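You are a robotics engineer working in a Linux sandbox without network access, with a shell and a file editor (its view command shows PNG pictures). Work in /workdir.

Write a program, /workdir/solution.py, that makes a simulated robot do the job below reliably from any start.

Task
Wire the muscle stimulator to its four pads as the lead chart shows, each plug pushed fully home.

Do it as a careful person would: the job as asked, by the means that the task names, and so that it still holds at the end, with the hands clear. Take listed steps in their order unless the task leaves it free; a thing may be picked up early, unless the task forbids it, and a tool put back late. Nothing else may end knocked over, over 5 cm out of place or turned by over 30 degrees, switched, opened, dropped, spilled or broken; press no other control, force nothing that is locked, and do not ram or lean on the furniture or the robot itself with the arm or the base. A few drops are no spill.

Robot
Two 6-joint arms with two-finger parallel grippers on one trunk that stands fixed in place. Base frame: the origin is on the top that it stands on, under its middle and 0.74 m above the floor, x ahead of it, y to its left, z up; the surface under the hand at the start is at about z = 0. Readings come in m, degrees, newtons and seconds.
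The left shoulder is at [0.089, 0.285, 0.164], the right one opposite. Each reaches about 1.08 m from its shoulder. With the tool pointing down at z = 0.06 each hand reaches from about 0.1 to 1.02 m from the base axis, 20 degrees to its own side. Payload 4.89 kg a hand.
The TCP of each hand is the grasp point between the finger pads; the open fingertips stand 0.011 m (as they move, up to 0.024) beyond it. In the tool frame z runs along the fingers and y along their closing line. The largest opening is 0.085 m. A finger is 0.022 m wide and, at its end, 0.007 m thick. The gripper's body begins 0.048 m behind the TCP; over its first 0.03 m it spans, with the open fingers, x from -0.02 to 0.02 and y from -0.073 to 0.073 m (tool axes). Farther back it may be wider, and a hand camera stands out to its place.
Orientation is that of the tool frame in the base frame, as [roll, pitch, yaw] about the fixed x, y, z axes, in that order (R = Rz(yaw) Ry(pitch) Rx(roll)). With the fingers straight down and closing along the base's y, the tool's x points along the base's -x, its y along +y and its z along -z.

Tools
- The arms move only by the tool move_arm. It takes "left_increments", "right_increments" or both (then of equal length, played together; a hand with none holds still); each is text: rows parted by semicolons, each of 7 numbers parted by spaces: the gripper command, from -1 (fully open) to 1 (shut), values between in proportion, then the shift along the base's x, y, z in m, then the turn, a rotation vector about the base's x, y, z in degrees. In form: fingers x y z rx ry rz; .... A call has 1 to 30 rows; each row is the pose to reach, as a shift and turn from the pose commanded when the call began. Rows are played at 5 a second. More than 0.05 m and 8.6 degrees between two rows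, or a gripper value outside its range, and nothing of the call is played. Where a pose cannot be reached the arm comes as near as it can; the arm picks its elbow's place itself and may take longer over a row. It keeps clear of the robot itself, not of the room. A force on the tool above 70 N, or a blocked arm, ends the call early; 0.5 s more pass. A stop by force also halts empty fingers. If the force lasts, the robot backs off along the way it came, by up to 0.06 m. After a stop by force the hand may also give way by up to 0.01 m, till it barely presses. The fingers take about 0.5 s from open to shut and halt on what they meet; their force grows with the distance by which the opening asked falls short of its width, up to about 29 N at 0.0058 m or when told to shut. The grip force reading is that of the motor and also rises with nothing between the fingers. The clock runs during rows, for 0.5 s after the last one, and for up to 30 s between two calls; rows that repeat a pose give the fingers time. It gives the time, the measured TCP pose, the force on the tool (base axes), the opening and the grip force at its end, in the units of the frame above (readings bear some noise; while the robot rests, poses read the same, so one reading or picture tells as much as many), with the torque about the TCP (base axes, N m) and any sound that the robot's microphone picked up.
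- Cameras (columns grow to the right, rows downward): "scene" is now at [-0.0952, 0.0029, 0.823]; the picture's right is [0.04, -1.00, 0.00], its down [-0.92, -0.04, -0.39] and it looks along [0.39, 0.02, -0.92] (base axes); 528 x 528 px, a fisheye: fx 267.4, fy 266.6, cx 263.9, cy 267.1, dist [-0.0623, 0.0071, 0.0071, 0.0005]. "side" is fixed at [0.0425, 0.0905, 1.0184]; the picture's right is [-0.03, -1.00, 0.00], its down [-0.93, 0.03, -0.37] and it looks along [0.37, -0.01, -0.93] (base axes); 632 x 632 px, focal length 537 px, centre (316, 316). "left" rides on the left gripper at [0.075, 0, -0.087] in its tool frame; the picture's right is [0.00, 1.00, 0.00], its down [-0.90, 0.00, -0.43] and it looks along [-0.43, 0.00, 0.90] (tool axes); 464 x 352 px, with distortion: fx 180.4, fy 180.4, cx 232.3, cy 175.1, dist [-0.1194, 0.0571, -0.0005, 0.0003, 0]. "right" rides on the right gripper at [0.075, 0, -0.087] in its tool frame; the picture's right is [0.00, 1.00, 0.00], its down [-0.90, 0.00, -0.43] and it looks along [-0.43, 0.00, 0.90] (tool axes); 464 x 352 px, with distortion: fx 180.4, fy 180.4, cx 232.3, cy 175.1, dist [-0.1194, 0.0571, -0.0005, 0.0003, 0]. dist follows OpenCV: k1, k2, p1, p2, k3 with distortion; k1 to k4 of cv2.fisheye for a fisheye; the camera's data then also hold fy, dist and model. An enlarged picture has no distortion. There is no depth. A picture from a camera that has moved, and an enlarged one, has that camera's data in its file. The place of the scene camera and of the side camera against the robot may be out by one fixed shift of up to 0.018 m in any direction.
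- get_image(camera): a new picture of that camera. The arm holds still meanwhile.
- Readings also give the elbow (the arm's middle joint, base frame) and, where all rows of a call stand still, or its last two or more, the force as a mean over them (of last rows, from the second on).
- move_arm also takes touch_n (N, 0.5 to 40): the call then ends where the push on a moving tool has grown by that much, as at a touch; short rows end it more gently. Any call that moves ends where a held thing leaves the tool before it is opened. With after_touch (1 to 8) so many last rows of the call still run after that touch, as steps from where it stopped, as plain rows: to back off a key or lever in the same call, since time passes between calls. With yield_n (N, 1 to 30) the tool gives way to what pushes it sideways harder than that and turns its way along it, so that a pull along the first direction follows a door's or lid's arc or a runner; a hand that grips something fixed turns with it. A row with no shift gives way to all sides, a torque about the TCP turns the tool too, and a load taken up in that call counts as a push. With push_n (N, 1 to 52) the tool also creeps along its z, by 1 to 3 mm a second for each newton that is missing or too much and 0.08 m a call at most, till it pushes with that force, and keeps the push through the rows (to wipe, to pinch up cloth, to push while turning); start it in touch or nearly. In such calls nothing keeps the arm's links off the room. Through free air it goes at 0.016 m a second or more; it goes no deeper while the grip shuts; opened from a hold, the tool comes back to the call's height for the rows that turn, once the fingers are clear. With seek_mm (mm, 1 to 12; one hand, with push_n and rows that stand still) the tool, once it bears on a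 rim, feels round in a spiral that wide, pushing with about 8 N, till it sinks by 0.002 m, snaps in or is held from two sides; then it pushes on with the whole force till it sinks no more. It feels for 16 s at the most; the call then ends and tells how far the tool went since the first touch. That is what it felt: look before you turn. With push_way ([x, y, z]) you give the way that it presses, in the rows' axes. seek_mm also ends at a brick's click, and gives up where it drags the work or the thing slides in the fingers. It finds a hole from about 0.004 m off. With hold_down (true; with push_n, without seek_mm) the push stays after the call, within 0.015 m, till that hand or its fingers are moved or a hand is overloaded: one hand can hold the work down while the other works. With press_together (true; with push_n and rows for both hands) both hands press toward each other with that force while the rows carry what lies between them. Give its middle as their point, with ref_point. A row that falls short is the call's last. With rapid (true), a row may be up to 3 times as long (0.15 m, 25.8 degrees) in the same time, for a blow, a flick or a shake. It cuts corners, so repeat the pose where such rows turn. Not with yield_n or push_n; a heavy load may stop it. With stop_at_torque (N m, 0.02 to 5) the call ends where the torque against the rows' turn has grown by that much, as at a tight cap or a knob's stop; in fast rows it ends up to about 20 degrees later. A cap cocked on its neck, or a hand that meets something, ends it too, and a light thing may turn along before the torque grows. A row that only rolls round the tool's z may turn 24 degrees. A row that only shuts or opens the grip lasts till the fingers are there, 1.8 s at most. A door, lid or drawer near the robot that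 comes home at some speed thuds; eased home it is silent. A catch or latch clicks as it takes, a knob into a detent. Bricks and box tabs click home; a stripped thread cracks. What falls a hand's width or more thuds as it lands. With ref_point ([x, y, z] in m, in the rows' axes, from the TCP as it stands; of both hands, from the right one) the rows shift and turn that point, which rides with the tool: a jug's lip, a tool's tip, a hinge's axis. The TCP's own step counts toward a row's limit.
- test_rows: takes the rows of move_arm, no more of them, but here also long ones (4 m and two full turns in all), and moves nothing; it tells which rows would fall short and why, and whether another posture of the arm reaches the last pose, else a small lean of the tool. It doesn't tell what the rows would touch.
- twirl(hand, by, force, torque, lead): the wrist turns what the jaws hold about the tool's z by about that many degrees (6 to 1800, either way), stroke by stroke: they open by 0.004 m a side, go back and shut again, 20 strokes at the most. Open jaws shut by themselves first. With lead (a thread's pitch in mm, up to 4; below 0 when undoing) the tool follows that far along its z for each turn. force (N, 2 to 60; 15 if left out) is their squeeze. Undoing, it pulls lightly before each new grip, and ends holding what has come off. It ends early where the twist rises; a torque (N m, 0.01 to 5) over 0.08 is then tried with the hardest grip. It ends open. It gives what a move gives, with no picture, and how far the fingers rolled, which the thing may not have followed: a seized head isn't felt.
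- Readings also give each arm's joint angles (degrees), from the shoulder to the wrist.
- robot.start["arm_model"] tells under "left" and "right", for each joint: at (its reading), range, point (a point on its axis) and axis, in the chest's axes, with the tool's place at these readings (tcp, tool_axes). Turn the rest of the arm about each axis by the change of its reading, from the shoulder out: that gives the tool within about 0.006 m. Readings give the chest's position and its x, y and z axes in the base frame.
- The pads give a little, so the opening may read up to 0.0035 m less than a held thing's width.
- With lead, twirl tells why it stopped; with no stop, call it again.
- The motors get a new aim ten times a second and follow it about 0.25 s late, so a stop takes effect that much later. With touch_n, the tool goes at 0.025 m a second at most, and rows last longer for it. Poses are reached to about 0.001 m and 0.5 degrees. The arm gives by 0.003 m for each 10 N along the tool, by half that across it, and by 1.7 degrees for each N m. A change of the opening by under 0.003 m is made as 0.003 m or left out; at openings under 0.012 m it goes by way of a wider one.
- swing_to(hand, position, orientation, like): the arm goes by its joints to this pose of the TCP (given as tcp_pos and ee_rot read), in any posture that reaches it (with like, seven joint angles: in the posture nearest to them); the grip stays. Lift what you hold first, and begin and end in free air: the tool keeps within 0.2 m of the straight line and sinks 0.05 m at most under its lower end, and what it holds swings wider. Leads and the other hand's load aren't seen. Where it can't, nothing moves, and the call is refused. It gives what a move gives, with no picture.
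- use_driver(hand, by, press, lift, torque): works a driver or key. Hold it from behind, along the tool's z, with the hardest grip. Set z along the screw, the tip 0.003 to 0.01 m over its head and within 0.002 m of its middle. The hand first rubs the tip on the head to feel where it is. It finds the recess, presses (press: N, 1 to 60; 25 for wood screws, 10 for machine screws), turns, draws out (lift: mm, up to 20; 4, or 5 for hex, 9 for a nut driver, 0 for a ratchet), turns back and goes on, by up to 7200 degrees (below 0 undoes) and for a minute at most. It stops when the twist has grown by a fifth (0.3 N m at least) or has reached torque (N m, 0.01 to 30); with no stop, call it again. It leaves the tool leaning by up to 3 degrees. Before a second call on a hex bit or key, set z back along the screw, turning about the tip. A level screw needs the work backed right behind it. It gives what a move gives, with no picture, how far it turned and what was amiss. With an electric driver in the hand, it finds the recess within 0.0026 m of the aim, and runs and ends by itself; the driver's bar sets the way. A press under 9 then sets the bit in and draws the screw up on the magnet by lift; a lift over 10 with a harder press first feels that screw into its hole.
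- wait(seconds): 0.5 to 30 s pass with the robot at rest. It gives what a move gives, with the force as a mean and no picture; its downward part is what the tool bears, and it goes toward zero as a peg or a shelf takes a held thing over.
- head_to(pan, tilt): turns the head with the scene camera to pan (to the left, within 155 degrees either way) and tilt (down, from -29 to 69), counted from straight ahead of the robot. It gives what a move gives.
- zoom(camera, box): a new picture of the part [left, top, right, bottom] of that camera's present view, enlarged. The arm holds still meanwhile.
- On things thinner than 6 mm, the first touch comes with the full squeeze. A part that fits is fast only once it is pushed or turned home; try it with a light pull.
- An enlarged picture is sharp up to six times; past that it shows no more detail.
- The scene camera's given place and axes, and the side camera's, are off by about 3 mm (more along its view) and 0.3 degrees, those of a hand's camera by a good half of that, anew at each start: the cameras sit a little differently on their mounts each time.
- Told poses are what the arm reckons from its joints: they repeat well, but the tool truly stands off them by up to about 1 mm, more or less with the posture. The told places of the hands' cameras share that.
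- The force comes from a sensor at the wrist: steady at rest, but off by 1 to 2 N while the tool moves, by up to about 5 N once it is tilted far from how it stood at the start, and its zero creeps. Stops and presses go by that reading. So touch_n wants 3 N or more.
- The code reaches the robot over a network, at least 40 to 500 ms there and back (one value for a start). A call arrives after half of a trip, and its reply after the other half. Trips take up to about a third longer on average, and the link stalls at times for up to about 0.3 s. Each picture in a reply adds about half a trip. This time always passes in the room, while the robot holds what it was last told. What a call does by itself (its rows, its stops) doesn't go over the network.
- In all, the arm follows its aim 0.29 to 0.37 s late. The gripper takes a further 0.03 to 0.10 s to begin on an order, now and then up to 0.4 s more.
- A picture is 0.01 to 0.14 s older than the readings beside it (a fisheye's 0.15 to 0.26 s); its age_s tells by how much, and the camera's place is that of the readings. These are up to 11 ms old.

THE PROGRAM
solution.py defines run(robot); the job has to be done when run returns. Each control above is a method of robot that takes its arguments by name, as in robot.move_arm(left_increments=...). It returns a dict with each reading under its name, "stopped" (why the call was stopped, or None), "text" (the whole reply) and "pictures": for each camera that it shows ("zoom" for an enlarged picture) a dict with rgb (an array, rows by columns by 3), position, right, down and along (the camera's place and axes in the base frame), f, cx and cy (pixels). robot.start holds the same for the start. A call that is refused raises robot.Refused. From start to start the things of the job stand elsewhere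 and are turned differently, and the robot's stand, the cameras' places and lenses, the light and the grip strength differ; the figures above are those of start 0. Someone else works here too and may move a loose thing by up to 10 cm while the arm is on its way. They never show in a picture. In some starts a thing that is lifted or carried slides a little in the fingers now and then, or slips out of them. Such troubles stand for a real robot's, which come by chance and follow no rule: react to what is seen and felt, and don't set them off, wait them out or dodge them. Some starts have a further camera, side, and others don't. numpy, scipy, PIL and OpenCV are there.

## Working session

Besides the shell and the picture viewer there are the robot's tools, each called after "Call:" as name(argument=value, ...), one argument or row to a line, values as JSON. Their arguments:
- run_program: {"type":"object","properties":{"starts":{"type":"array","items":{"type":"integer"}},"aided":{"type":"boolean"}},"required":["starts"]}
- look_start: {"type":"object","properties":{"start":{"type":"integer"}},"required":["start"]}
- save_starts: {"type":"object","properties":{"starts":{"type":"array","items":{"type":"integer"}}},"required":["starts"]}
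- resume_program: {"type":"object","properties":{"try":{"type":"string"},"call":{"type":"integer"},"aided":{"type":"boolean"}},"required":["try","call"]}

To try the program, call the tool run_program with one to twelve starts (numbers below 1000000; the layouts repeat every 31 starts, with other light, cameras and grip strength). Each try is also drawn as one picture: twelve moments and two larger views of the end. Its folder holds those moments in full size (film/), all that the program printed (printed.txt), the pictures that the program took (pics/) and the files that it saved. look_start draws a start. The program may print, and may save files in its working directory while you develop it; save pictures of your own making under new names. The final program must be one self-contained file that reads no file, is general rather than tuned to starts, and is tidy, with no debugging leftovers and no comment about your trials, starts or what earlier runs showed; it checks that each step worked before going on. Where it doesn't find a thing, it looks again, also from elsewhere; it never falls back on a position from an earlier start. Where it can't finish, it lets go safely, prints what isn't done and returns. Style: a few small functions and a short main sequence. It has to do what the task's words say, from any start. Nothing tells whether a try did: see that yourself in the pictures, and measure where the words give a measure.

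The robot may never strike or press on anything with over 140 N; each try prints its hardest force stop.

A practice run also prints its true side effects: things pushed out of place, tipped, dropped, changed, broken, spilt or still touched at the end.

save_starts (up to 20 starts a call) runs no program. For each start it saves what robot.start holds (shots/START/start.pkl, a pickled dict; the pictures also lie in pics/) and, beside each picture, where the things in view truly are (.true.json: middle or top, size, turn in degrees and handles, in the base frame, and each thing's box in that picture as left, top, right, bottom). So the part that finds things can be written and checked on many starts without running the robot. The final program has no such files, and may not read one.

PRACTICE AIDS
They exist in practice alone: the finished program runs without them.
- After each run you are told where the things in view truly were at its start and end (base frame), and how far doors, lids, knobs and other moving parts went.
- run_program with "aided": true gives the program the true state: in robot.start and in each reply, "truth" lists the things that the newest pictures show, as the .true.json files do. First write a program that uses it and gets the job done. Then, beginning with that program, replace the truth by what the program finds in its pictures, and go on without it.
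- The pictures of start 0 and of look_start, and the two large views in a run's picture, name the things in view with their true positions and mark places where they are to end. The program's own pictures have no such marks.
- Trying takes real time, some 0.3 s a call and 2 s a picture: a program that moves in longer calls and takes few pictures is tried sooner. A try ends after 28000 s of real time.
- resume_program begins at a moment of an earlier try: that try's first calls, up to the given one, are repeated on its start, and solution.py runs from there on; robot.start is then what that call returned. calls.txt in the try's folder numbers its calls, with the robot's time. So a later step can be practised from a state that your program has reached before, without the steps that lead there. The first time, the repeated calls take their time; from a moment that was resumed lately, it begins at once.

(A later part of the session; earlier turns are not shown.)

```bash
cd /workdir && cat src/p3_scene.py
```

```text
# ---------------------------------------------------------------- the scene

@dataclass
class Lead:
    """A line of the chart, with the ends ('pad', 'output') that were put in and what has been tried so far.

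    An end is done once it has been heard to snap in, unless it is seen to stand out by a gap afterwards.
    """
    colour: str
    output: int
    letter: str
    pad: int
    seated: set = field(default_factory=set)
    snapped: set = field(default_factory=set)
    gaps: dict = field(default_factory=dict)
    landings: list = field(default_factory=list)
    setbacks: list = field(default_factory=list)
    grips_tried: list = field(default_factory=list)
    braces_tried: list = field(default_factory=list)
    tries: int = 0
    snags: int = 0
    tugs: int = 0
    moved: bool = False

    def undone(self):
        return [end for end in THINGS if end not in self.snapped or self.gaps.get(end, 0) > HOME]


@dataclass
class Scene:
    """What the head camera shows. Marks are the points of the table that have a lead's colour."""
    eye: np.ndarray
    arms: dict
    leads: list
    poses: dict
    first: 'Scene' = None
    wall: float = 9.0
    clutter: np.ndarray = None
    marks: dict = field(default_factory=dict)
    cords: dict = field(default_factory=dict)
    plugs: dict = field(default_factory=dict)
    obstacles: list = field(default_factory=list)
    braces: dict = field(default_factory=dict)

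    def hole(self, lead, end):
        """Where this end of the lead belongs, and the way that it goes in."""
        pose = self.poses[end]
        if end == 'pad':
            return placed(pose, PADS[lead.pad]), -UP
        return placed(pose, SOCKETS[lead.output]), heading(pose[3])

    def by_the_board(self, xy):
        """Which places lie on the board's side of the table, and not on the stimulator's."""
        return abs(xy[..., 1] - self.poses['pad'][1]) < abs(xy[..., 1] - self.poses['output'][1])

    def seated_body(self, lead, end, length):
        hole, way = self.hole(lead, end)
        return hole - np.linspace(0.004, length, 8)[:, None] * way

    def anchor(self, lead):
        """Where the cord leaves the seated plug of a half-wired lead; None for any other lead."""
        return self.seated_body(lead, *lead.seated, BODY + SLEEVE)[-1] if len(lead.seated) == 1 else None

    def shadow(self, points):
        """The points of the table that these points hide from the head camera."""
        return (self.eye + (points - self.eye) * self.eye[2] / (self.eye[2] - points[..., 2:]))[..., :2]

    def cover(self, end):
        """The points of the table that the board or the stimulator stands on or hides."""
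        box, top = SHAPES[end]
        return self.shadow(np.vstack([footprint(self.poses[end], box, z) for z in np.linspace(0, top, 5)]))

    def map_obstacles(self):
        """List what stands on the table, each as the points that it covers and its height."""
        board, case = self.poses['pad'], self.poses['output']
        found = [(self.clutter, 0.2), (footprint(case, CASE), CASE_TOP), (footprint(board, BOARD), BOARD_TOP),
                 (np.vstack([ring(pad, 0.012, 12)[0] for pad in placed(board, PADS)]), PADS[0, 2])]
        for lead in self.leads:
            for end in lead.seated.difference(lead.undone()):
                body = self.seated_body(lead, end, 0.045)
                found.append((np.vstack([ring(point, PLUG_RADIUS, 6)[0] for point in body]), body[-1, 2] + PLUG_RADIUS))
        self.obstacles = [(cKDTree(points[:, :2]), top) for points, top in found if len(points)]
        self.braces = {}

    def gap_to(self, balls):
        """The least gap between these balls and what stands on the table."""
        return min((np.hypot(tree.query(balls[:, :2])[0], np.maximum(balls[:, 2] - top, 0)) - balls[:, 3]).min()
                   for tree, top in self.obstacles)


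def footprint(pose, box, z=0):
    return placed(pose, at_height(grid(box[::2], box[1::2], 0.005), z).reshape(-1, 3))


def distance_to(xy, points, most=1.0):
    """How far each of the places xy lies from the nearest of the points, on the table."""
    if not len(points):
        return np.full(np.shape(xy)[:-1], most)
    tree = cKDTree(np.asarray(points)[:, :2])
    return np.minimum(tree.query(np.asarray(xy)[..., :2], distance_upper_bound=most)[0], most)


def near(xy, points, distance):
    return distance_to(xy, points, distance) < distance


class Head:
    """The camera on the robot's head."""

    def __init__(self, robot):
        self.robot, self.lens, self.chart, self.first = robot, None, None, None
        self.shift, self.calibrated = np.zeros(3), False

    def corrected(self, pic):
        return dict(pic, position=pic['position'] + self.shift)

    def correct(self, shift):
        """Take the camera to stand off its told place by this shift, and forget what was surveyed before."""
        self.shift, self.first = shift, None
        self.lens, self.chart = self.corrected(self.lens), self.corrected(self.chart)

    def aim(self, pan):
        self.robot.head_to(pan=pan, tilt=67)
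        self.lens = self.corrected(self.robot.get_image(camera='scene')['pictures']['scene'])

    def look(self, points):
        """An undistorted picture that takes in these points."""
        pixels = project(self.lens, points)
        middle, half = (pixels.min(0) + pixels.max(0)) / 2, np.ptp(pixels, axis=0).max() / 2
        box = np.clip([middle - half, middle + half], 0, self.lens['rgb'].shape[1::-1]).ravel()
        return self.corrected(self.robot.zoom(camera='scene', box=np.round(box).astype(int).tolist())['pictures']['zoom'])

    def look_over(self, xs, ys):
        return self.look([[x, y, 0] for x in np.linspace(*xs, 3) for y in np.linspace(*ys, 3)])

    def behind_chart(self, xy):
        """Which places on the table the chart hides."""
        sheet = np.linalg.inv(chart_sheet(find_bars(self.chart)))
        spots = cv2.perspectiveTransform(project(self.chart, at_height(xy, 0)), sheet)
        return inside(spots[..., 0], spots[..., 1], (-0.3, 1.3, -2.5, 3.6))


def find_wall(view, xy):
    """The y of the dark crease at the foot of a wall to the left, if there is one."""
    profile = np.median(view[xy[:, 0, 0] > 0.25].mean(-1), 0)
    dip = (ndimage.gaussian_filter1d(profile, 12) - ndimage.gaussian_filter1d(profile, 2)) * (xy[0, :, 1] > 0.5)
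    return xy[0, dip.argmax(), 1] if dip.max() > 0.1 else 9.0


def large_parts(mask, gap, area, step):
    """The parts of a mask, joined over this gap, that cover at least this area."""
    parts, _ = ndimage.label(cv2.dilate(np.uint8(mask), disc(gap, step)))
    return (np.bincount(parts.ravel(), mask.ravel())[parts] * step ** 2 > area) & (parts > 0)


def long_parts(mask, gap, length, step):
    """The parts of a mask, joined over this gap, that reach over at least this length."""
    parts, _ = ndimage.label(cv2.dilate(np.uint8(mask), disc(gap, step)))
    spans = [np.hypot(*(np.array(parts[box].shape) * step - gap)) for box in ndimage.find_objects(parts)]
    return np.array([0, *spans])[parts] > length


def find_clutter(view, step, known):
    """Mask of whatever else stands on the table, with all that it hides."""
    edges = (ndimage.gaussian_gradient_magnitude(view.mean(-1), 0.002 / step) > 15 * step) & ~known
    edges &= large_parts(edges, 0.012, 0.0006, step)
    border = int(0.05 / step)
    closed = cv2.morphologyEx(np.pad(np.uint8(edges), border), cv2.MORPH_CLOSE, disc(0.06, step))
    closed[-border:] = closed[:, :border] = 1
    filled = ndimage.binary_fill_holes(closed)[border:-border, border:-border]
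    return filled & large_parts(filled, step, 0.003, step)


def find_flats(pics):
    """Poses of the board, which takes the leads' pad ends, and of the stimulator."""
    yaws = range(-45, 46, 3)
    poses = {'pad': find_flat(pics, 'pad', (0.1, -0.3), (0.55, 0.6), yaws, 0.45),
             'output': find_flat(pics, 'output', (0.2, -0.1), (0.5, 0.7), yaws, 0.35)}
    if any(pose is None for pose in poses.values()):
        raise Trouble('the pad board or the stimulator is not in view')
    return poses


def find_leads(scene, masks, xy, step):
    """Note the marks, the cord and the loose plugs of each lead, each spot with the height of what it lies on."""
    board = scene.shadow(footprint(scene.poses['pad'], BOARD, BOARD_TOP))
    for colour, mask in masks.items():
        mask = mask * long_parts(mask > 0.5, 0.009, 0.044, step)
        scene.marks[colour], scene.cords[colour], scene.plugs[colour] = xy[mask > 0.5], [], []
        lead = next(lead for lead in scene.leads if lead.colour == colour)
        if len(scene.marks[colour]):
            crop = ndimage.find_objects(cv2.dilate(np.uint8(mask > 0.5), disc(0.02, step)))[0]
            seated = [spot for end in lead.seated for spot in scene.shadow(scene.seated_body(lead, end, 0.05))]
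            cord = find_cord(mask[crop], xy[crop], step, range(0, 180, 10), 0.015)
            slant = (scene.marks[colour].mean(0) - scene.eye[:2]) / scene.eye[2]
            plugs = find_plugs(mask[crop], xy[crop], step, range(0, 360, 10), slant)
            scene.cords[colour] = [spot for spot in cord if not near(spot, seated, 0.05) and not near(spot, plugs, 0.03)]
            scene.plugs[colour] = [plug for plug in plugs if not near(plug, seated, 0.02)][:2 - len(lead.seated)]
            for spot in scene.cords[colour] + scene.plugs[colour]:
                spot[2] = BOARD_TOP * near(spot, board, 0.004)


def check_seats(head, scene, end, leads):
    """Measure how deep these leads' plugs sit at this end; those that are gone count as loose again."""
    pose, box = scene.poses[end], BOARD if end == 'pad' else (-0.12, 0.06, -0.11, 0.11)
    pic = head.look(footprint(pose, box, 0.04))
    scene.poses[end] = fit_flat(pic, end, pose)
    for lead in leads:
        lead.gaps[end] = seat_gap(pic, lead.colour, *scene.hole(lead, end))
        if lead.gaps[end] is None:
            del lead.gaps[end]
            lead.seated.discard(end)
            lead.snapped.discard(end)
    scene.poses[end] = pose


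def survey(head, arms, leads):
    """Find everything on the table; both arms have to be parked."""
    pics = [head.look_over((0.02, 0.66), (y - 0.24, y + 0.24)) for y in (-0.24, 0.22, 0.7)]
    scene, step = Scene(pics[0]['position'], arms, leads, find_flats(pics)), 0.0015
    popped = any('pop' in arm.heard for arm in arms.values())
    for end in THINGS:
        if doubtful := [lead for lead in leads if end in lead.seated and (popped or end in lead.undone())]:
            check_seats(head, scene, end, doubtful)
    for arm in arms.values():
        arm.heard = ''
    xy = grid((0.0, -0.5), (0.66, 1.0), step)
    view = top_view(pics, at_height(xy, 0.004))
    scene.wall = find_wall(view, xy)
    bases = near(xy, scene.shadow(np.vstack([forward(hand, PARK)[2][:, :3] for hand in MIRROR])), 0.11)
    post = near(xy, scene.shadow(POST_BALLS[[0, 1, 2, -1], :3]), 0.07)
    label = near(xy, scene.shadow(footprint(scene.poses['output'], LABEL, CASE_TOP)), 0.008)
    things = near(xy, np.vstack([scene.cover(end) for end in THINGS]), 0.025)
    masks = {colour: lead_mask(view, colour, step) * ~label for colour in HUES}
    masks['blue'] *= ~near(xy, scene.shadow(np.vstack([forward(hand, PARK)[2][3:, :3] for hand in MIRROR])), 0.085)
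    coloured = cv2.dilate(np.uint8(sum(masks.values()) > 0.5), disc(0.022, step)) > 0
    clutter = head.behind_chart(xy) | find_clutter(
        view, step, bases | post | things | coloured | (xy[..., 1] > scene.wall - 0.03))
    scene.clutter = xy[::4, ::4][clutter[::4, ::4]]
    scene.first = head.first = head.first or scene
    scene.clutter = np.unique(np.vstack([scene.clutter, scene.first.clutter]), axis=0)
    find_leads(scene, {colour: mask * ~clutter * (xy[..., 1] < scene.wall + 0.01) for colour, mask in masks.items()},
               xy, step)
    scene.map_obstacles()
    return scene


def look_at_chart(head):
    """An enlarged picture of the lead chart."""
    for y in (0.15, -0.1, 0.4, -0.35):
        wide = head.look_over((0.45, 0.9), (y - 0.28, y + 0.28))
        with suppress(Trouble):
            corners = np.float32([[[-0.4, -2.5], [1.4, -2.5], [-0.4, 4], [1.4, 4]]])
            pixels = cv2.perspectiveTransform(corners, chart_sheet(find_bars(wide)))[0] - [wide['cx'], wide['cy']]
            return head.look(wide['position'] + wide['along'] * wide['f'] + pixels @ [wide['right'], wide['down']])
    raise Trouble('the lead chart is not in view')


def read_wiring(head):
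    """The leads as the chart lists them, each with its output and its pad."""
    head.chart = look_at_chart(head)
    board = find_flats([head.look_over((0.02, 0.66), (y - 0.24, y + 0.24)) for y in (-0.1, 0.35)])['pad']
    letters = read_pads(head.look(footprint(board, 1.15 * np.array(BOARD))), board)
    return [Lead(colour, output, letter, letters.index(letter))
            for output, (colour, letter) in enumerate(read_chart(head.chart))]


# ---------------------------------------------------------------- keeping clear

def clearance(scene, hand, pose, alone=False):
    """The least gap, at this pose, between the arm and the scene, itself and (unless alone) the other arm."""
    q = inverse(hand, pose)
    if q is None:
        return -1
    (_, links, base), tool = forward(hand, q), hand_balls(pose)
    balls, wide = np.vstack([tool, links]), np.vstack([tool, links + LINK_CAPS])
    own = min(gaps_between(balls[:len(tool) + 6], base).min() - 0.032, gaps_between(tool, links[8:]).min() - 0.03,
              (LIMITS[2, 1] - 4.3 - q[2]) / 200)
    gaps = [strictly(own), scene.wall - 0.005 - (balls[:, 1] + balls[:, 3]).max(), scene.gap_to(wide),
            np.subtract(*np.vstack([tool[~FINGER_BALLS], wide[len(tool):]])[:, 2:].T).min() + 0.01,
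            gaps_between(balls, POST_BALLS).min()]
    if not alone:
        gaps.append(arms_apart(np.vstack([balls, base]), scene.arms[OTHER[hand]].balls)[0])
    return min(gaps)


def room(scene, hand, *poses):
    return min(clearance(scene, hand, pose) for pose in poses)


def best_of(options, gap_of, enough=0.015, least=0.002):
    """Of (cost, option) pairs, the option with the most room for its cost; None if none has room."""
    best, score = None, -np.inf
    for cost, option in sorted(options, key=lambda pair: pair[0]):
        if enough - cost <= score:
            break
        gap = min(gap_of(option), enough)
        if gap > least and gap - cost > score:
            best, score = option, gap - cost
    return best


def ways(arm, stops):
    """(cost, joint angles) of ways through these stops: direct, raised or swung out at the ends, or round by the front."""
    for detours in product([(0, 0), (0, 10), (0, 20), (0, 35), (15, 5), (30, 15)], repeat=2):
        first, last = (q - [out, rise, 0, rise / 2, 0, 0] for q, (out, rise) in zip((stops[0], stops[-1]), detours))
        yield np.sum(detours) / 4000, [stops[0], first, *stops[1:-1], last, stops[-1]]
    ends = [forward(arm.hand, q)[0] for q in (stops[0], stops[-1])]
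    for *p, (_, R) in product((0.25, 0.37, 0.5), (-0.3, -0.15, 0, 0.15), (0.2, 0.3, 0.42), ends):
        hub = np.array(p) * MIRROR[arm.hand]
        if (q := inverse(arm.hand, (hub, R))) is not None:
            yield sum(np.linalg.norm(hub - end[0]) for end in ends) / 70, [stops[0], q, stops[-1]]


def travel(arm, scene, goal, via=(), step=0.045, least=-0.005):
    """Swing the arm to a pose by the shortest way that passes everything and leaves a held lead's cord slack."""
    stops = [inverse(arm.hand, pose) for pose in (arm.told, *via, goal)]
    stops[0] = arm.q if stops[0] is None else stops[0]
    if any(q is None for q in stops):
        raise Trouble(f'that is out of the {arm.hand} arm\'s reach')

    def path(corners):
        return [pose for a, b in zip(corners, corners[1:]) for pose in swung(arm.hand, a, b, step)] or [goal]

    def gap(corners):
        least_gap, floor = 1, min(arm.told[0][2], goal[0][2]) - 0.04
        for pose in path(corners):
            if least_gap > least and min(np.linalg.norm(pose[0] - end[0]) for end in (arm.told, goal)) > 0.03:
                slack = 1 if arm.anchor is None else CORD - np.linalg.norm(pose[0] - arm.anchor)
                least_gap = min(least_gap, clearance(scene, arm.hand, pose), pose[0][2] - floor, slack)
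        return least_gap
    corners = best_of(ways(arm, stops), gap, 0.02, least)
    if corners is None:
        raise Trouble(f'the {arm.hand} arm has no clear way there')
    arm.follow(path(corners))


def park(arm, scene):
    travel(arm, scene, forward(arm.hand, PARK)[0], least=-9)
```

```bash
cd /workdir && cat src/p5_cords.py src/p6_main.py
```

```text
# ---------------------------------------------------------------- moving things out of the way

PINCH = 0.02
FEET = [(SHOULDER * mirror * [1, 1, 0], 0.075) for mirror in MIRROR.values()] + [(0.02 * X, 0.045)]


def pinch_pose(spot, flip, lean, height=0.0):
    return grasp_pose(spot + [0, 0, 0, flip], lean, 0, height)


def is_plug(scene, lead, spot):
    return any(spot is plug for plug in scene.plugs[lead.colour])


def tip_pose(case, hand, stance, height):
    """TCP pose with one tip of the shut fingers this high over the stimulator's end on this hand's side."""
    side, (twist, lean, roll) = -MIRROR[hand][1], stance
    inward = heading(case[3] - side * 90)
    R = turn(inward, roll) @ turn(np.cross(inward, UP), lean) @ tool_axes(heading(case[3] + twist), -UP, 0)
    tip = R @ [-PAD_HALF * np.sign(R[2, 0].round(2)), -0.007 * np.sign(R[2, 1]), FINGERTIP]
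    return placed(case, [0, side * (CASE[3] - 0.01), CASE_TOP + height]) - tip, R


def tip_options(scene, hand):
    """Costs and stances for tipping the stimulator with this hand, and the balls that then cover its arm."""
    found = []
    for stance in product((0, 180), (20, 35, 50), (0, -25, 25)):
        pose = tip_pose(scene.poses['output'], hand, stance, 0.02)
        if can_bear(scene, hand, pose) and clearance(scene, hand, shifted(pose, 0.08 * UP), alone=True) > 0.002:
            found.append(((stance[1] + abs(stance[2])) / 5000, stance, arm_balls(hand, inverse(hand, pose))))
    return found


def lifting(hand, grasp, height=0.35):
    """Poses that draw the fingers back from a pinch, then raise them upright and clear of the arm's own base."""
    clear, top, base = backed(grasp, 0.09), at_height(grasp[0][:2], height), SHOULDER * MIRROR[hand]
    top[0] = max(top[0], base[0] + np.sqrt(max(0.27 ** 2 - (top[1] - base[1]) ** 2, 0)))
    upright = tool_axes(np.cross(UP, grasp[1][:, 1]), -UP, 0)
    return straight(grasp, clear, 0.03) + straight(clear, (top, upright), 0.03)


def pinches(scene, lead, places, onward, tipper=None):
    """Unlike ways (hand, spot, stance, note) of taking a lead at one of the (cost, spot, note) places, the best first.

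    The hand also needs room at the poses that onward gives for it. If a hand has to tip the stimulator meanwhile,
    the other one takes the lead and leaves it room.
    """
    hands, tips = ([OTHER[tipper]], tip_options(scene, tipper)) if tipper else (MIRROR, [])
    stances = list(product((0, 180), (0, -20, 20), (0, -20, 20, -35, 35)))
    options = [(cost + (abs(lean) + abs(twist)) / 4000 + 0.004 * (spot[1] * MIRROR[hand][1] > 0.15)
                + 0.02 * setbacks_at(lead, spot), (hand, spot, (flip + twist, lean), note))
               for (cost, spot, note), hand, (flip, twist, lean) in product(places, hands, stances)]

    def gap(option):
        hand, spot, stance, note = option
        grasp, widths = pinch_pose(spot, *stance), (GAPE, 0.011) if is_plug(scene, lead, spot) else (PINCH, 0.006)
        least = grasp_room(scene, hand, lead.colour, spot, grasp, *widths)
        if least <= -0.002:
            return least
        poses = onward(hand, grasp, note)
        return min(least, room(scene, hand, *poses), 0.008 + arm_gaps(tips, hand, [grasp, *poses]).max() if tipper else 1)

    def alike(a, b):
        return a[0] == b[0] and near(a[1], [b[1]], 0.04) and heading(a[1][3] + a[2][0]) @ heading(b[1][3] + b[2][0]) > 0
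    while choice := best_of(options, gap, least=-0.002):
        yield choice
        options = [pair for pair in options if not alike(pair[1], choice)]


def pinch(arm, scene, lead, spot, stance):
    """Take a lead between the fingertips."""
    arm.opening = GAPE if is_plug(scene, lead, spot) else PINCH
    travel(arm, scene, backed(pinch_pose(spot, *stance), 0.09))
    if is_plug(scene, lead, spot):
        spot = sight(arm, lead.colour, spot, PLUG_RADIUS, find_plugs)
    else:
        spot = sight(arm, lead.colour, spot, 0.0015, lambda *view: find_cord(*view, 0.003))
    come_down(arm, scene, pinch_pose(spot, *stance, -0.001), 0.0105)
    middle, others = spot[:3] + 0.003 * UP, [colour for colour in HUES if colour != lead.colour]
    if cord_beside(arm.look(middle, 4.5), middle, heading(spot[3] + stance[0]), others, (0, arm.opening / 2)):
        raise Trouble('another cord lies between the fingers')
    arm.take(scene.anchor(lead))
    if not 0.0012 < arm.width < 0.0135:
        raise Trouble('it is not in the fingers')
    arm.play([shifted(arm.told, 0.005 * UP)])


def pinned_by(scene, lead):
    """The end ('pad', 'output') whose thing may stand on the cord of a lead that lies as it was found; or None."""
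    if lead.moved or lead.seated:
        return None
    hidden = scene.cover('output')
    onward = [(spot[:3] + t * heading(spot[3]))[:2] for spot in scene.cords[lead.colour] if near(spot, hidden, 0.025)
              for t in np.linspace(-0.12, 0.12, 25)]
    marks, case = scene.marks[lead.colour], hidden if lead.snags else footprint(scene.poses['output'], CASE)
    if near(np.vstack([marks, *onward]), case, 0.008).any():
        return 'output'
    return 'pad' if near(marks, footprint(scene.poses['pad'], BOARD), 0.008).any() else None


def must_go(scene, lead):
    """Whether a loose lead lies under something, or where the hands need room before the outputs."""
    before = footprint(scene.poses['output'], (-0.18, -0.05, -0.11, 0.11))
    return bool(pinned_by(scene, lead)) or not lead.seated and near(scene.marks[lead.colour], before, 0.005).sum() > 50


def along_cord(start, spots, longest, limit):
    """The length of the shortest chain of links, each about in line with the cord, from a start to each spot."""
    poses = np.array([start, *spots])
    links = poses[:, None, :2] - poses[:, :2]
    lengths = np.linalg.norm(links, axis=-1)
    askew = abs(links[..., 0] * np.cos(np.radians(poses[:, 3])) + links[..., 1] * np.sin(np.radians(poses[:, 3]))) < 0.75 * lengths
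    askew[0] &= np.isfinite(start[3])
    return dijkstra(lengths * ~(askew | askew.T) * (lengths < longest), indices=0, limit=limit)[1:]


def loose_end_places(scene, lead):
    """(cost, spot, hang) for lifting a half-wired lead; hang is the most cord that can lie beyond the spot."""
    spots, plugs, anchor = scene.cords[lead.colour], scene.plugs[lead.colour], scene.anchor(lead)
    runs = 0.85 * along_cord(np.r_[scene.shadow(anchor), 0, np.nan], spots, 0.1, CORD)
    hangs = CORD - np.where(np.isfinite(runs), runs, distance_to(np.reshape(spots, (-1, 4)), [anchor]))
    for plug in plugs:
        hangs = np.minimum(hangs, 0.02 + along_cord(np.r_[placed(plug, -0.02 * X), plug[3]], spots, 0.032, 0.14))
    return [(0, plug, 0) for plug in plugs] + [(0.01 + hang / 6, spot, hang) for spot, hang in zip(spots, hangs) if hang < 0.3]


def lift_places(scene, lead, pinned):
    """(cost, spot, hang) for lifting a loose lead: mid-cord, but close to a plug if it has to be drawn from under something."""
    marks, plugs = scene.marks[lead.colour], scene.plugs[lead.colour]
    ends, places = [placed(plug, 0.005 * X)[:2] for plug in plugs] or [marks[marks[:, 0].argmin()]], []
    for spot in scene.cords[lead.colour] + plugs:
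        hang = min(distance_to(spot, ends), CORD / 2)
        if not pinned:
            places.append(((CORD / 2 - hang) / 5, spot, hang))
        elif hang < 0.13:
            places.append(((abs(hang - 0.04) + abs(spot[1] - scene.poses[pinned][1])) / 5, spot, hang))
    return places


def free_places(scene, lead, length, farthest):
    """(cost, place) pairs: free places for the plugs of a lead whose cord is laid out along the place's heading."""
    hard = np.vstack([scene.clutter] + [ring(foot, radius, 24)[0][:, :2] for foot, radius in FEET]
                     + [footprint(scene.poses[end], box)[:, :2] for end, (box, _) in SHAPES.items()])
    soft = np.vstack([marks for colour, marks in scene.marks.items() if colour != lead.colour])
    xy = grid((0.14, -0.34), (0.56, 0.9), 0.025).reshape(-1, 2)
    yaws = np.arange(-180, 180, 15) if lead.seated else np.arange(-120, 121, 15)
    hole, costs = scene.hole(lead, next(iter(lead.seated), 'pad'))[0][:2], []
    far = np.linalg.norm(xy - hole, axis=1)
    detour = np.where((far < farthest) & (scene.by_the_board(xy) | bool(lead.seated)), 0, 0.15 if must_go(scene, lead) else np.inf)
    for yaw in yaws:
        if lead.seated:  # The cord should run on toward its seated end, and not double back over the plug.
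            course = (1 - unit(hole - xy) @ heading(yaw)[:2]) / 30 + np.maximum(0.27 - far, 0) / 6
        else:
            course = np.maximum(far - 0.25, 0) / 10 + abs(yaw) / 30000
        line = xy[:, None] + np.linspace(-0.035, length + 0.02, 10)[:, None] * heading(yaw)[:2]
        gaps = [distance_to(line, points, 0.1) for points in (hard, soft)]
        plugs, cord = np.minimum(*gaps)[:, :3].min(1), gaps[0].min(1)
        surveyed = inside(line[..., 0], line[..., 1], (0.07, 0.64, -0.46, min(scene.wall, 1) - 0.05)).all(1)
        costs.append(np.where((plugs > 0.025) & (cord > 0.015) & surveyed, detour, np.inf)
                     + np.maximum(0.075 - plugs, 0) + np.maximum(0.06 - cord, 0) / 2
                     + np.maximum(0.04 - gaps[1], 0).mean(1) / 3 + course)
    return sorted([(row[k], np.r_[spot, 0, yaws[k]]) for spot, row in zip(xy, np.transpose(costs))
                   for k in row.argsort()[:7:2] if row[k] < np.inf], key=lambda pair: pair[0])


def takeable(scene, place, grips):
    """The share of the plugs that one of these grips could take, of those that come to lie about at this place."""
    plugs = [place + [*aside * heading(place[3] + 90), 180 + twist]
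             for aside, twist in ((-0.03, -33), (0.03, -16), (0, 0), (-0.03, 16), (0.03, 33))]
    return np.mean([any(winding(plug, hand, lean, final) < MOST_WINDING - 10
                        and all(clearance(scene, hand, backed(plug_grasp(plug, lean), back)) > 0.003 for back in (0, 0.09))
                        for _, hand, lean, final in grips) for plug in plugs])


def landings(scene, lead, grips, start, places):
    """(cost, place) pairs: of the free places, some good ones near the start where the lead's plugs could be taken."""
    found = []
    for cost, place in places:
        if len(found) > 40 and cost > sorted(pair[0] for pair in found)[20]:
            break
        shares = np.array([takeable(scene, place, choices) for choices in grips.values()])
        tried = sum(near(place, [other], 0.06) and heading(place[3]) @ heading(other[3]) > 0.85 for other in lead.landings)
        if shares[0]:
            found.append((cost + 0.06 * (1 - shares).sum() + 0.03 * tried + distance_to(place, [start]) / 60, place))
    return found


def laying(drop):
    """The hand's way, from the place where a hanging plug is set down, that lays out the cord above it."""
    if drop < 0.35:
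        return np.array([[0, 0, drop + 0.04], [drop + 0.02, 0, 0.034 if drop else 0.028]])
    return np.array([[0, 0.03, drop + 0.04], [0.22, 0.03, drop - 0.18], [0.22, -0.03, drop - 0.23], [CORD - drop, -0.03, 0.036]])


def leashed(poses, anchor, reach):
    """The poses, each drawn toward the anchor, if there is one, till it is within this reach."""
    if anchor is None:
        return poses
    return [(anchor + (p - anchor) * min(reach / np.linalg.norm(p - anchor), 1), R) for p, R in poses]


def plan_carry(scene, lead, grips, hand, spot, stance, hang):
    """A place where a pinched lead's plugs can be taken, how high to lift it, and poses that lay it out there; or None."""
    grasp, anchor, reach = pinch_pose(spot, *stance), scene.anchor(lead), CORD - hang - 0.04
    drop = min(hang, 0.14) if lead.seated else CORD - hang
    tops = leashed([lifting(hand, grasp, z)[-1] for z in (min(drop + 0.21, 0.62), min(drop + 0.15, 0.54), 0.35)], anchor, reach)
    top, steps = next((pose for pose in tops if clearance(scene, hand, pose) > 0), tops[-1]), laying(drop)
    plug = min(scene.plugs[lead.colour], key=lambda plug: distance_to(spot, [plug]), default=None)
    if plug is None or hang > 0.15:
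        sides = {90: 0, -90: 0}
    else:
        ahead = heading(plug[3]) if plug is spot else plug[:3] - spot[:3]
        facing = 180 * int(ahead @ heading(spot[3] + stance[0]) > 0)
        sides = {facing: 0} if hang < 0.02 else {facing: 0, facing - 45: 0.003, facing + 45: 0.003, 90: 0.01, -90: 0.01}

    def corners(place, side):
        R = tool_axes(heading(place[3] + side), -UP, 0)
        return leashed([(p, R) for p in placed(place, [[*steps[0, :2], min(top[0][2], 0.54)], *steps])], anchor, reach)

    def poses(option):
        return [pose for a, b in zip([top, *corners(*option)], corners(*option)) for pose in straight(a, b, 0.025)]
    farthest = np.sqrt(max(reach ** 2 - drop ** 2, 0.22 ** 2)) if lead.seated else 1
    places = (pair for pair in free_places(scene, lead, steps[:, 0].max(), min(farthest, 0.42))
              if any(room(scene, hand, *corners(pair[1], side)) > 0.002 for side in sides))
    choice = best_of([(cost + sides[side] + abs((place[3] + side - spot[3] - stance[0] + 180) % 360 - 180) / 30000, (place, side))
                      for cost, place in landings(scene, lead, grips, spot, places) for side in sides],
                     lambda option: room(scene, hand, *poses(option)[::-2]))
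    DEBUG.append(('landing', hand, spot, stance, hang, choice))
    return choice and (choice[0], top[0][2], poses(choice))


def plan_move(scene, lead, grips):
    """(hand, spot, stance, hang, place, height, poses) for carrying a lead to where its loose plugs can be taken."""
    marks, pinned, anchor = scene.marks[lead.colour], pinned_by(scene, lead), scene.anchor(lead)
    if not len(marks):
        raise Trouble('it is not in view')
    places = loose_end_places(scene, lead) if lead.seated else lift_places(scene, lead, pinned)
    tipper = 'right' if marks[:, 1].mean() > scene.poses['output'][1] else 'left'

    def onward(hand, grasp, hang):
        return leashed(lifting(hand, grasp, 0.25 if lead.seated else 0.35)[::-3], anchor, CORD - hang)
    for choice in islice(pinches(scene, lead, places, onward, tipper if pinned == 'output' else None), 5):
        if carrying := plan_carry(scene, lead, grips, *choice):
            return *choice, *carrying
    raise Trouble('there is no room to move it')


def tip_up(arm, scene, stroke):
    """Bear on the stimulator's end on this arm's side and draw it outward, so that its other end comes up."""
    options, lifter = tip_options(scene, arm.hand), scene.arms[OTHER[arm.hand]]
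    gaps = arm_gaps(options, lifter.hand, [lifter.pose, *lifting(lifter.hand, lifter.pose)[::-3]])
    choice = best_of([(cost, (stance, gap)) for (cost, stance, _), gap in zip(options, gaps)], lambda option: option[1],
                     least=-0.012)
    if choice is None:
        raise Trouble('there is no room to tip the stimulator off it')
    arm.opening = 0
    travel(arm, scene, tip_pose(scene.poses['output'], arm.hand, choice[0], 0.1), least=-0.012)
    with suppress(Trouble):  # The other hand may hide it.
        locate(scene, 'output', arm.look(placed(scene.poses['output'], 0.04 * UP), 1.25))
    arm.bracing, drag = True, -stroke * MIRROR[arm.hand][1] * heading(scene.poses['output'][3] + 90)
    arm.go(tip_pose(scene.poses['output'], arm.hand, choice[0], 0.02), 0.02)
    bear_down(arm, 52)
    arm.play(straight(arm.told, shifted(arm.told, drag), 0.002))
    return drag


def move_lead(scene, lead, hand, spot, stance, hang, place, height, path):
    """Lift a lead, feeling whether it snags, and carry it to where its plugs can be taken."""
    arm, helper, tries = scene.arms[hand], scene.arms[OTHER[hand]], min(lead.snags, 2)
    pinned = pinned_by(scene, lead) == 'output'
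    pinch(arm, scene, lead, spot, stance)
    drag = tip_up(helper, scene, 0.02 + 0.003 * tries) if pinned else None
    feel = {'touch_n': 5 + tries} if pinned or tries or lead.seated or is_plug(scene, lead, spot) else {}
    free = arm.play(leashed(lifting(hand, arm.told, height), arm.anchor, CORD - hang), 6, **feel)
    if not free:
        lead.snags += 1
        arm.play(straight(arm.told, shifted(arm.taken_at, 0.015 * UP), 0.02), touch_n=6)
        let_go(arm, GAPE)
    if pinned:
        helper.play(straight(helper.told, shifted(helper.told, -0.75 * drag), 0.002))
        ease_off(helper)
        park(helper, scene)
    if not free:
        raise Trouble('it does not come up freely')
    arm.follow(straight(arm.told, path[0], 0.025) + path[1:], **feel if lead.seated and hang else {})
    lead.moved = True
    lead.landings.append(place)
    let_go(arm, GAPE)


def foot_touched(scene, lead):
    """The foot of the robot that a lead lies against or very close to, or None."""
    for foot, radius in FEET:
        if near(scene.marks[lead.colour], scene.shadow(np.linspace(foot, foot + 0.1 * UP, 6)), radius + 0.022).sum() > 5:
            return foot
    return None


def choose_tug(scene, lead):
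    """(hand, spot, stance, step) for drawing a lead's cord away from the robot's foot, and not away from its pad."""
    foot, marks, pad = foot_touched(scene, lead), scene.marks[lead.colour], scene.hole(lead, 'pad')[0]
    closest, places = marks[distance_to(marks, [foot]).argmin()], []
    for spot, veer, length in product(scene.cords[lead.colour], (0, -30, 30, -60, 60), (0.13, 0.1, 0.07)):
        step = length * turn(UP, veer) @ unit(spot[:3] - foot) + 0.015 * UP
        before, after = distance_to(np.array([spot[:3], spot[:3] + step]), [pad])
        if near(spot, [closest], 0.17) and before > max(after - 0.03, 0.1):
            places.append((distance_to(spot, [closest]) / 5 + abs(veer) / 10000 + (0.13 - length) / 5, spot, step))
    for choice in pinches(scene, lead, places, lambda _, grasp, step: [shifted(grasp, share * step) for share in (0.5, 1)]):
        return choice
    raise Trouble('there is no room to take it')


def tug_cord(scene, lead, hand, spot, stance, step):
    """Draw a wired cord aside till it is taut, gently enough to leave its plugs in."""
    arm = scene.arms[hand]
    pinch(arm, scene, lead, spot, stance)
    arm.play(straight(arm.told, shifted(arm.told, step), 0.005), 30, touch_n=4)
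    let_go(arm, PINCH)


def plan_slide(scene):
    """(hand, pose, stroke) for sliding the stimulator back a little, if no hand fits between it and the robot."""
    case = scene.poses['output']
    way, blockers = heading(case[3]), np.vstack([at_height(scene.clutter, 0), footprint(scene.poses['pad'], BOARD)])
    u, v, _ = ((blockers - case[:3]) @ turn(UP, case[3])).T
    stroke = min(0.245 - distance_to(placed(case, SOCKETS), [foot for foot, _ in FEET]).min(),
                 scene.first.poses['output'][0] + 0.033 - case[0],
                 u[inside(u, v, (CASE[1], 1, CASE[2], CASE[3]))].min(initial=1) - CASE[1] - 0.005)
    if stroke < 0.018:
        return None
    options = []
    for hand, lean, aside, before in product(MIRROR, (12, 5, 0), range(-60, 61, 10), (0.03, 0.022, 0.012)):
        R = tool_axes(way, turn(way, aside) @ -UP, lean)
        pose = placed(case, [CASE[0] - before, 0, 0.042]) - R @ [PAD_HALF, 0, FINGERTIP], R
        options.append((abs(aside) / 20000 - lean / 3000 - before / 2, (hand, pose, stroke)))
    return best_of(options, lambda option: room(scene, option[0], option[1], backed(option[1], 0.06)), least=-0.005)


def slide_back(scene, _, hand, pose, stroke):
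    """Feel for the stimulator's front with shut fingers, and push it back by this stroke."""
    arm, way = scene.arms[hand], heading(scene.poses['output'][3])
    arm.opening = 0
    travel(arm, scene, backed(pose, 0.06), least=-0.01)
    arm.go(pose, 0.02, touch_n=6)
    arm.play(straight(arm.told, shifted(arm.told, 0.06 * way), 0.003), touch_n=4)
    if 'force' not in (arm.stopped or ''):
        raise Trouble('the stimulator is not where it was')
    arm.go(shifted(arm.told, (stroke + 0.002) * (way + 0.1 * UP)), 0.003, touch_n=35)


# ---------------------------------------------------------------- the job

MOST_STEPS, MOST_TUGS = 60, 4


def open_work(scene):
    """The leads that are not wired or lie against the robot, the most urgent first.

    The pads nearer the stimulator come first, so that no cord arches over a pad that is still empty.
    """
    def urgency(lead):
        marks = scene.marks[lead.colour]
        return (lead.tries // 5, not lead.seated, not must_go(scene, lead),
                -PADS[lead.pad, 1], not len(marks) or not scene.by_the_board(marks.mean(0)), lead.output)
    return sorted([lead for lead in scene.leads
                   if lead.undone() or lead.tugs < MOST_TUGS and foot_touched(scene, lead) is not None], key=urgency)


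def plan_step(scene, lead):
    """What to do next for a lead: the place that is concerned, the action and its further arguments."""
    if not lead.undone():
        lead.tugs += 1
        choice = choose_tug(scene, lead)
        return choice[1], tug_cord, choice
    case, loose = scene.poses['output'], [end for end in THINGS if end not in lead.seated]
    for end in lead.undone():
        if end in lead.seated and setbacks_at(lead, scene.hole(lead, end)[0]) < 4:
            return scene.hole(lead, end)[0], push_again, [end]
    if not loose:
        raise Trouble('its plug does not go home')
    if not setbacks_at(lead, case) and (choice := plan_slide(scene)):
        return case, slide_back, choice
    grips = {end: usable_grips(scene, lead, end) for end in loose}
    if choice := choose_plug(scene, lead, grips):
        return choice[0], plug_in, choice
    choice = plan_move(scene, lead, grips)
    return choice[1], move_lead, choice


def put_back(arm, scene):
    arm.play(straight(arm.told, shifted(arm.told, 0.03 * UP), 0.02))
    travel(arm, scene, shifted(arm.taken_at, 0.04 * UP), step=0.03)
    arm.play(straight(arm.told, shifted(arm.taken_at, 0.003 * UP), 0.005), touch_n=6)


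def withdraw(scene):
    """Put back what a hand still holds, lift the hands clear and park both arms."""
    arms = sorted(scene.arms.values(), key=lambda arm: not arm.bracing)
    for arm in arms:
        if arm.taken_at is not None and arm.width > 0.001:
            with suppress(Trouble):
                put_back(arm, scene)
        if arm.bracing:
            ease_off(arm)
        elif arm.opening == 0 or arm.pose[0][2] < 0.1:
            let_go(arm)
    for arm in arms + arms:
        if abs(arm.q - PARK).max() > 3:
            with suppress(Trouble):
                park(arm, scene)


def calibrate(head, scene):
    """Correct the hand cameras' places by the fingers, and the head camera's by where a hand camera sees the board."""
    for arm in scene.arms.values():
        arm.lens_shift -= finger_middle(arm.look(arm.pose[0], 3), arm.pose, arm.width, 0.007)
        DEBUG.append(('lens', arm.lens_shift))
    head.calibrated, lead = True, scene.leads[0]
    _, hand, lean, _ = usable_grips(scene, lead, 'pad')[0]
    try:
        carry(scene.arms[hand], scene, lead, 'pad', planned_hold(lean))
    finally:
        withdraw(scene)
    board = scene.poses['pad']
    if locate(scene, 'pad', head.look(footprint(board, 1.25 * np.array(BOARD)))):
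        head.correct(at_height(board[:2], 0) - scene.poses['pad'][:3])
        DEBUG.append(('shift', head.shift))


def take_step(scene):
    """Do one step for the most urgent lead that allows one."""
    for lead in open_work(scene):
        try:
            place, action, arguments = plan_step(scene, lead)
        except Trouble as trouble:
            print(f'{lead.colour} lead: {trouble}')
            continue
        DEBUG.append(('state', {l.colour: list(l.seated) for l in scene.leads}))
        DEBUG.append(('work', lead.colour, lead.undone(), action.__name__, place, arguments[1:] if action is plug_in else arguments[2:] if action in (slide_back, tug_cord) else ''))
        lead.tries += 1
        try:
            action(scene, lead, *arguments)
        except Trouble as trouble:
            print(f'{lead.colour} lead: {trouble}')
            lead.setbacks.append(place[:2])
        return withdraw(scene)
    raise Trouble('no lead can be worked on')


def clear_the_view(arms):
    """Raise the arms that are not parked, then swing them to where they park."""
    arms = [arm for arm in arms.values() if abs(arm.q - PARK).max() > 3]
    for arm in arms:
        arm.opening = GAPE
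        arm.play(swung(arm.hand, arm.q, np.r_[arm.q[0], PARK[1:]], 0.045))
    for arm in arms:
        arm.play(swung(arm.hand, arm.q, PARK, 0.045))


def report(leads):
    """Print what is left undone."""
    ends = [f'the {lead.colour} lead into {f"pad {lead.letter}" if end == "pad" else f"output {lead.output + 1}"}'
            for lead in leads for end in lead.undone()]
    print('Not done:', ', '.join(ends) or ('a cord still lies against the robot' if leads else 'none of the wiring'))


def run(robot):
    arms, head, leads = {hand: Arm(robot, hand) for hand in MIRROR}, Head(robot), []
    pans = [0, 15, -15, 30, 0, 8]
    head.aim(pans.pop(0))
    for _ in range(MOST_STEPS):
        try:
            clear_the_view(arms)
            leads = leads or read_wiring(head)
            scene = survey(head, arms, leads)
            if not head.calibrated:
                calibrate(head, scene)
            elif open_work(scene):
                take_step(scene)
            else:
                return
        except Trouble as trouble:
            print(trouble)
            if not pans:
                break
            head.aim(pans.pop(0))
    report(leads)
```

```bash
cd /workdir && ls; ls runs | tail -20; ./wk.sh 042_start51; cat seg.sh wk.sh devtail.py
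```

```text
__pycache__
a.txt
b.txt
br.py
build.sh
cal.py
cal2.py
cb.py
cb2.py
devlib.py
devtail.py
dp.py
e2.py
e3.py
e4.py
e5.py
e6.py
ed.py
fitc.py
fz.py
held.py
hp.py
hw.py
hw2.py
hw_028_start1.pkl
hw_030_start3.pkl
ko.py
ko2.py
ko3.py
ko4.py
ko5.py
lay.pkl
lg.sh
meas.py
mm.py
mont.py
pics
pl.py
plan.py
pm.py
pm2.py
pre.py
q.py
reach.py
rect.py
runs
seat.py
seat2.py
seg.py
seg.sh
shots
sl.py
solution.py
sq.py
src
src_021
src_022
src_023
src_028
src_030
src_033
src_034
src_035
src_042
st.py
st1.py
st2.py
st3.py
st4.py
st5.py
start0
sv.py
sw.py
sw2.py
t1.py
t10.py
t11.py
t12.py
t13.py
t14.py
t15.py
t16.py
t2.py
t3.py
t4.py
t5.py
t6.py
t7.py
t8.py
t9.py
tab.py
tb.py
tm.py
tv.py
tv1.py
v
vz.py
wk.sh
zz.py
038_start13
038_start14
038_start15
038_start16
038_start20
038_start3
038_start4
038_start7
038_start9
039_start12
040_start12
041_start12
042_start13
042_start15
042_start16
042_start18
042_start45
042_start51
043_start13
044_start13
== 042_start51
1 (work, red, [pad, output], slide_back, ([0.286, 0.444, 0. , 6. ]), ((0.03300000000000003),))
2 (work, red, [pad, output], move_lead, ([ 0.1215, 0.1375, 0. , 170. ]), )
3 (work, red, [pad, output], move_lead, ([ 0.4515, 0.016 , 0. , 60. ]), )
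4 (work, red, [pad, output], plug_in, ([ 0.4065, -0.074 , 0. , 180. ]), (pad, right, 42))
5 (work, red, [output], move_lead, ([ 0.318, -0.005, 0. , 280. ]), )
## red lead: another cord lies between the fingers
6 (work, red, [output], move_lead, ([ 0.306 , 0.0475, 0. , 100. ]), )
7 (work, red, [output], plug_in, ([ 0.4755, -0.032 , 0. , 340. ]), (output, right, -20))
## red lead: the right arm did not get there: None
## red lead: there is no room to move it
8 (work, green, [pad, output], move_lead, ([ 0.5115, 0.6775, 0. , 160. ]), )
## red lead: there is no room to move it
9 (work, green, [pad, output], plug_in, ([ 0.132 , 0.0205, 0. , 170. ]), (pad, left, 48))
10 (work, green, [output], plug_in, ([ 0.183 , 0.0655, 0. , 190. ]), (output, left, 7))
## red lead: there is no room to move it
11 (work, blue, [pad, output], move_lead, ([0.3615, 0.034 , 0. , 0. ]), )
## red lead: there is no room to move it
12 (work, blue, [pad, output], plug_in, ([ 0.231 , -0.0365, 0. , 160. ]), (pad, left, 48))
## red lead: there is no room to move it
13 (work, blue, [output], move_lead, ([ 0.2325, 0.049 , 0. , 210. ]), )
## red lead: there is no room to move it
14 (work, blue, [output], plug_in, ([ 0.4755, -0.0065, 0. , 330. ]), (output, right, -20))
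## red lead: there is no room to move it
15 (work, blue, [output], push_again, ([0.2552, 0.453 , 0.036 ]), )
## blue lead: there is no room to hold the stimulator
## red lead: there is no room to move it
16 (work, blue, [output], push_again, ([0.2552, 0.453 , 0.036 ]), )
## blue lead: there is no room to hold the stimulator
## red lead: there is no room to move it
## blue lead: its plug does not go home
17 (work, yellow, [pad, output], move_lead, ([ 0.2925, 0.6895, 0. , 30. ]), )
## red lead: there is no room to move it
#!/bin/bash
# seg.sh run k [k2] : log of the k-th work item
a=$(grep -n "'work'" runs/$1/log.txt | sed -n "$2p" | cut -d: -f1); k2=${3:-$2}; b=$(grep -n "'work'" runs/$1/log.txt | sed -n "$((k2+1))p" | cut -d: -f1)
sed -n "$a,$((${b:-99999}-1))p" runs/$1/log.txt | grep -v -E "look_over|^    \('(pad|output)', np|'gap'.*\(0.0\)" | sed -E "s/<take_step//; s/<run//g; s/array//g; s/np.float64//g; s/the commanded pose.*//; s/\['hardest[^]]*\]//; s/ +/ /g" | cut -c1-${W:-200}
#!/bin/bash
for r in "$@"; do echo == $r; grep -E "^##|'work'" runs/$r/log.txt | sed -E "s/array//g; s/np.float64//g; s/ +/ /g; s/'//g" | awk '/work/{n++; printf "%d", n} {print}' | cut -c1-130; done


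# ---- dev wrapper
import pickle, time, sys
np.set_printoptions(precision=4, suppress=True, linewidth=220)
_LOG = open('log.txt', 'w', buffering=1)
class _D(list):
    def append(self, x):
        print('   ', x, file=_LOG)
        if type(x) is tuple and type(x[0]) is str and x[0] == 'work':
            _W.append((x[1], x[3]))
            if len(_W) > 30 or len(_W) > 5 and len(set(_W[-6:])) == 1: raise SystemExit
_W = []
DEBUG = _D()
class _Spy:
    def __init__(s, r): s.r, s.start, s.Refused, s.n, s.calls, s.last, s.t0 = r, r.start, r.Refused, 0, 0, r.start, time.time()
    def __getattr__(s, name):
        def call(**kw):
            out = getattr(s.r, name)(**kw); s.calls += 1
            f = sys._getframe(1); who = []
            while f and len(who) < 4:
                if f.f_code.co_name not in ('play', 'follow', 'go', '<listcomp>', 'call', '<lambda>'): who.append(f.f_code.co_name)
                f = f.f_back
            who = '<'.join(who[:3])
            if name == 'move_arm':
                s.last = out; h = 'left' if 'left_increments' in kw else 'right'
                print(s.calls, f"t{out['t']:.0f}", who, h[0], np.array(out[h+'_tcp_pos']), np.round(out[h+'_ee_rot']).astype(int).tolist(), 'F', out[h+'_wrist_force'], 'w', out[h+'_width'], out[h+'_finger_force'], ('oF '+str(out[OTHER[h]+'_wrist_force'])) if np.abs(out[OTHER[h]+'_wrist_force']).max()>4 else '', [l for l in out['text'].split('\n') if 'sound' in l or 'click' in l or 'thud' in l or 'hear' in l or 'hardest' in l] or '', (out['stopped'] or '')[:90].replace('stopped in ','').replace('the force on the tool changed by as much as was asked','TOUCH'), file=_LOG)
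            elif name == 'zoom':
                pic = out['pictures']['zoom']; s.n += 1
                pickle.dump({'pic': pic, 'who': who, 'cam': kw['camera'], 'truth': out.get('truth'), 'read': {k: v for k, v in s.last.items() if k not in ('pictures', 'truth', 'arm_model')}}, open(f'z{s.n:03d}.pkl', 'wb'))
                print(s.calls, f'z{s.n:03d}', who, kw['camera'], f'real {time.time()-s.t0:.0f}', file=_LOG)
            return out
        return call
_run = globals().get('trial') or run
_print = print
def print(*a, **k):
    _print(*a, **k)
    if 'file' not in k:
        _print('##', *a, file=_LOG); _N.append(1)
        if len(_N) > 14 and _run is _real: raise SystemExit
_N, _real = [], run
def run(robot):
    for h in MIRROR:
        if h not in robot.start['pictures']: robot.start['pictures'][h] = robot.get_image(camera=h)['pictures'][h]
    with suppress(SystemExit): _run(_Spy(robot))
```

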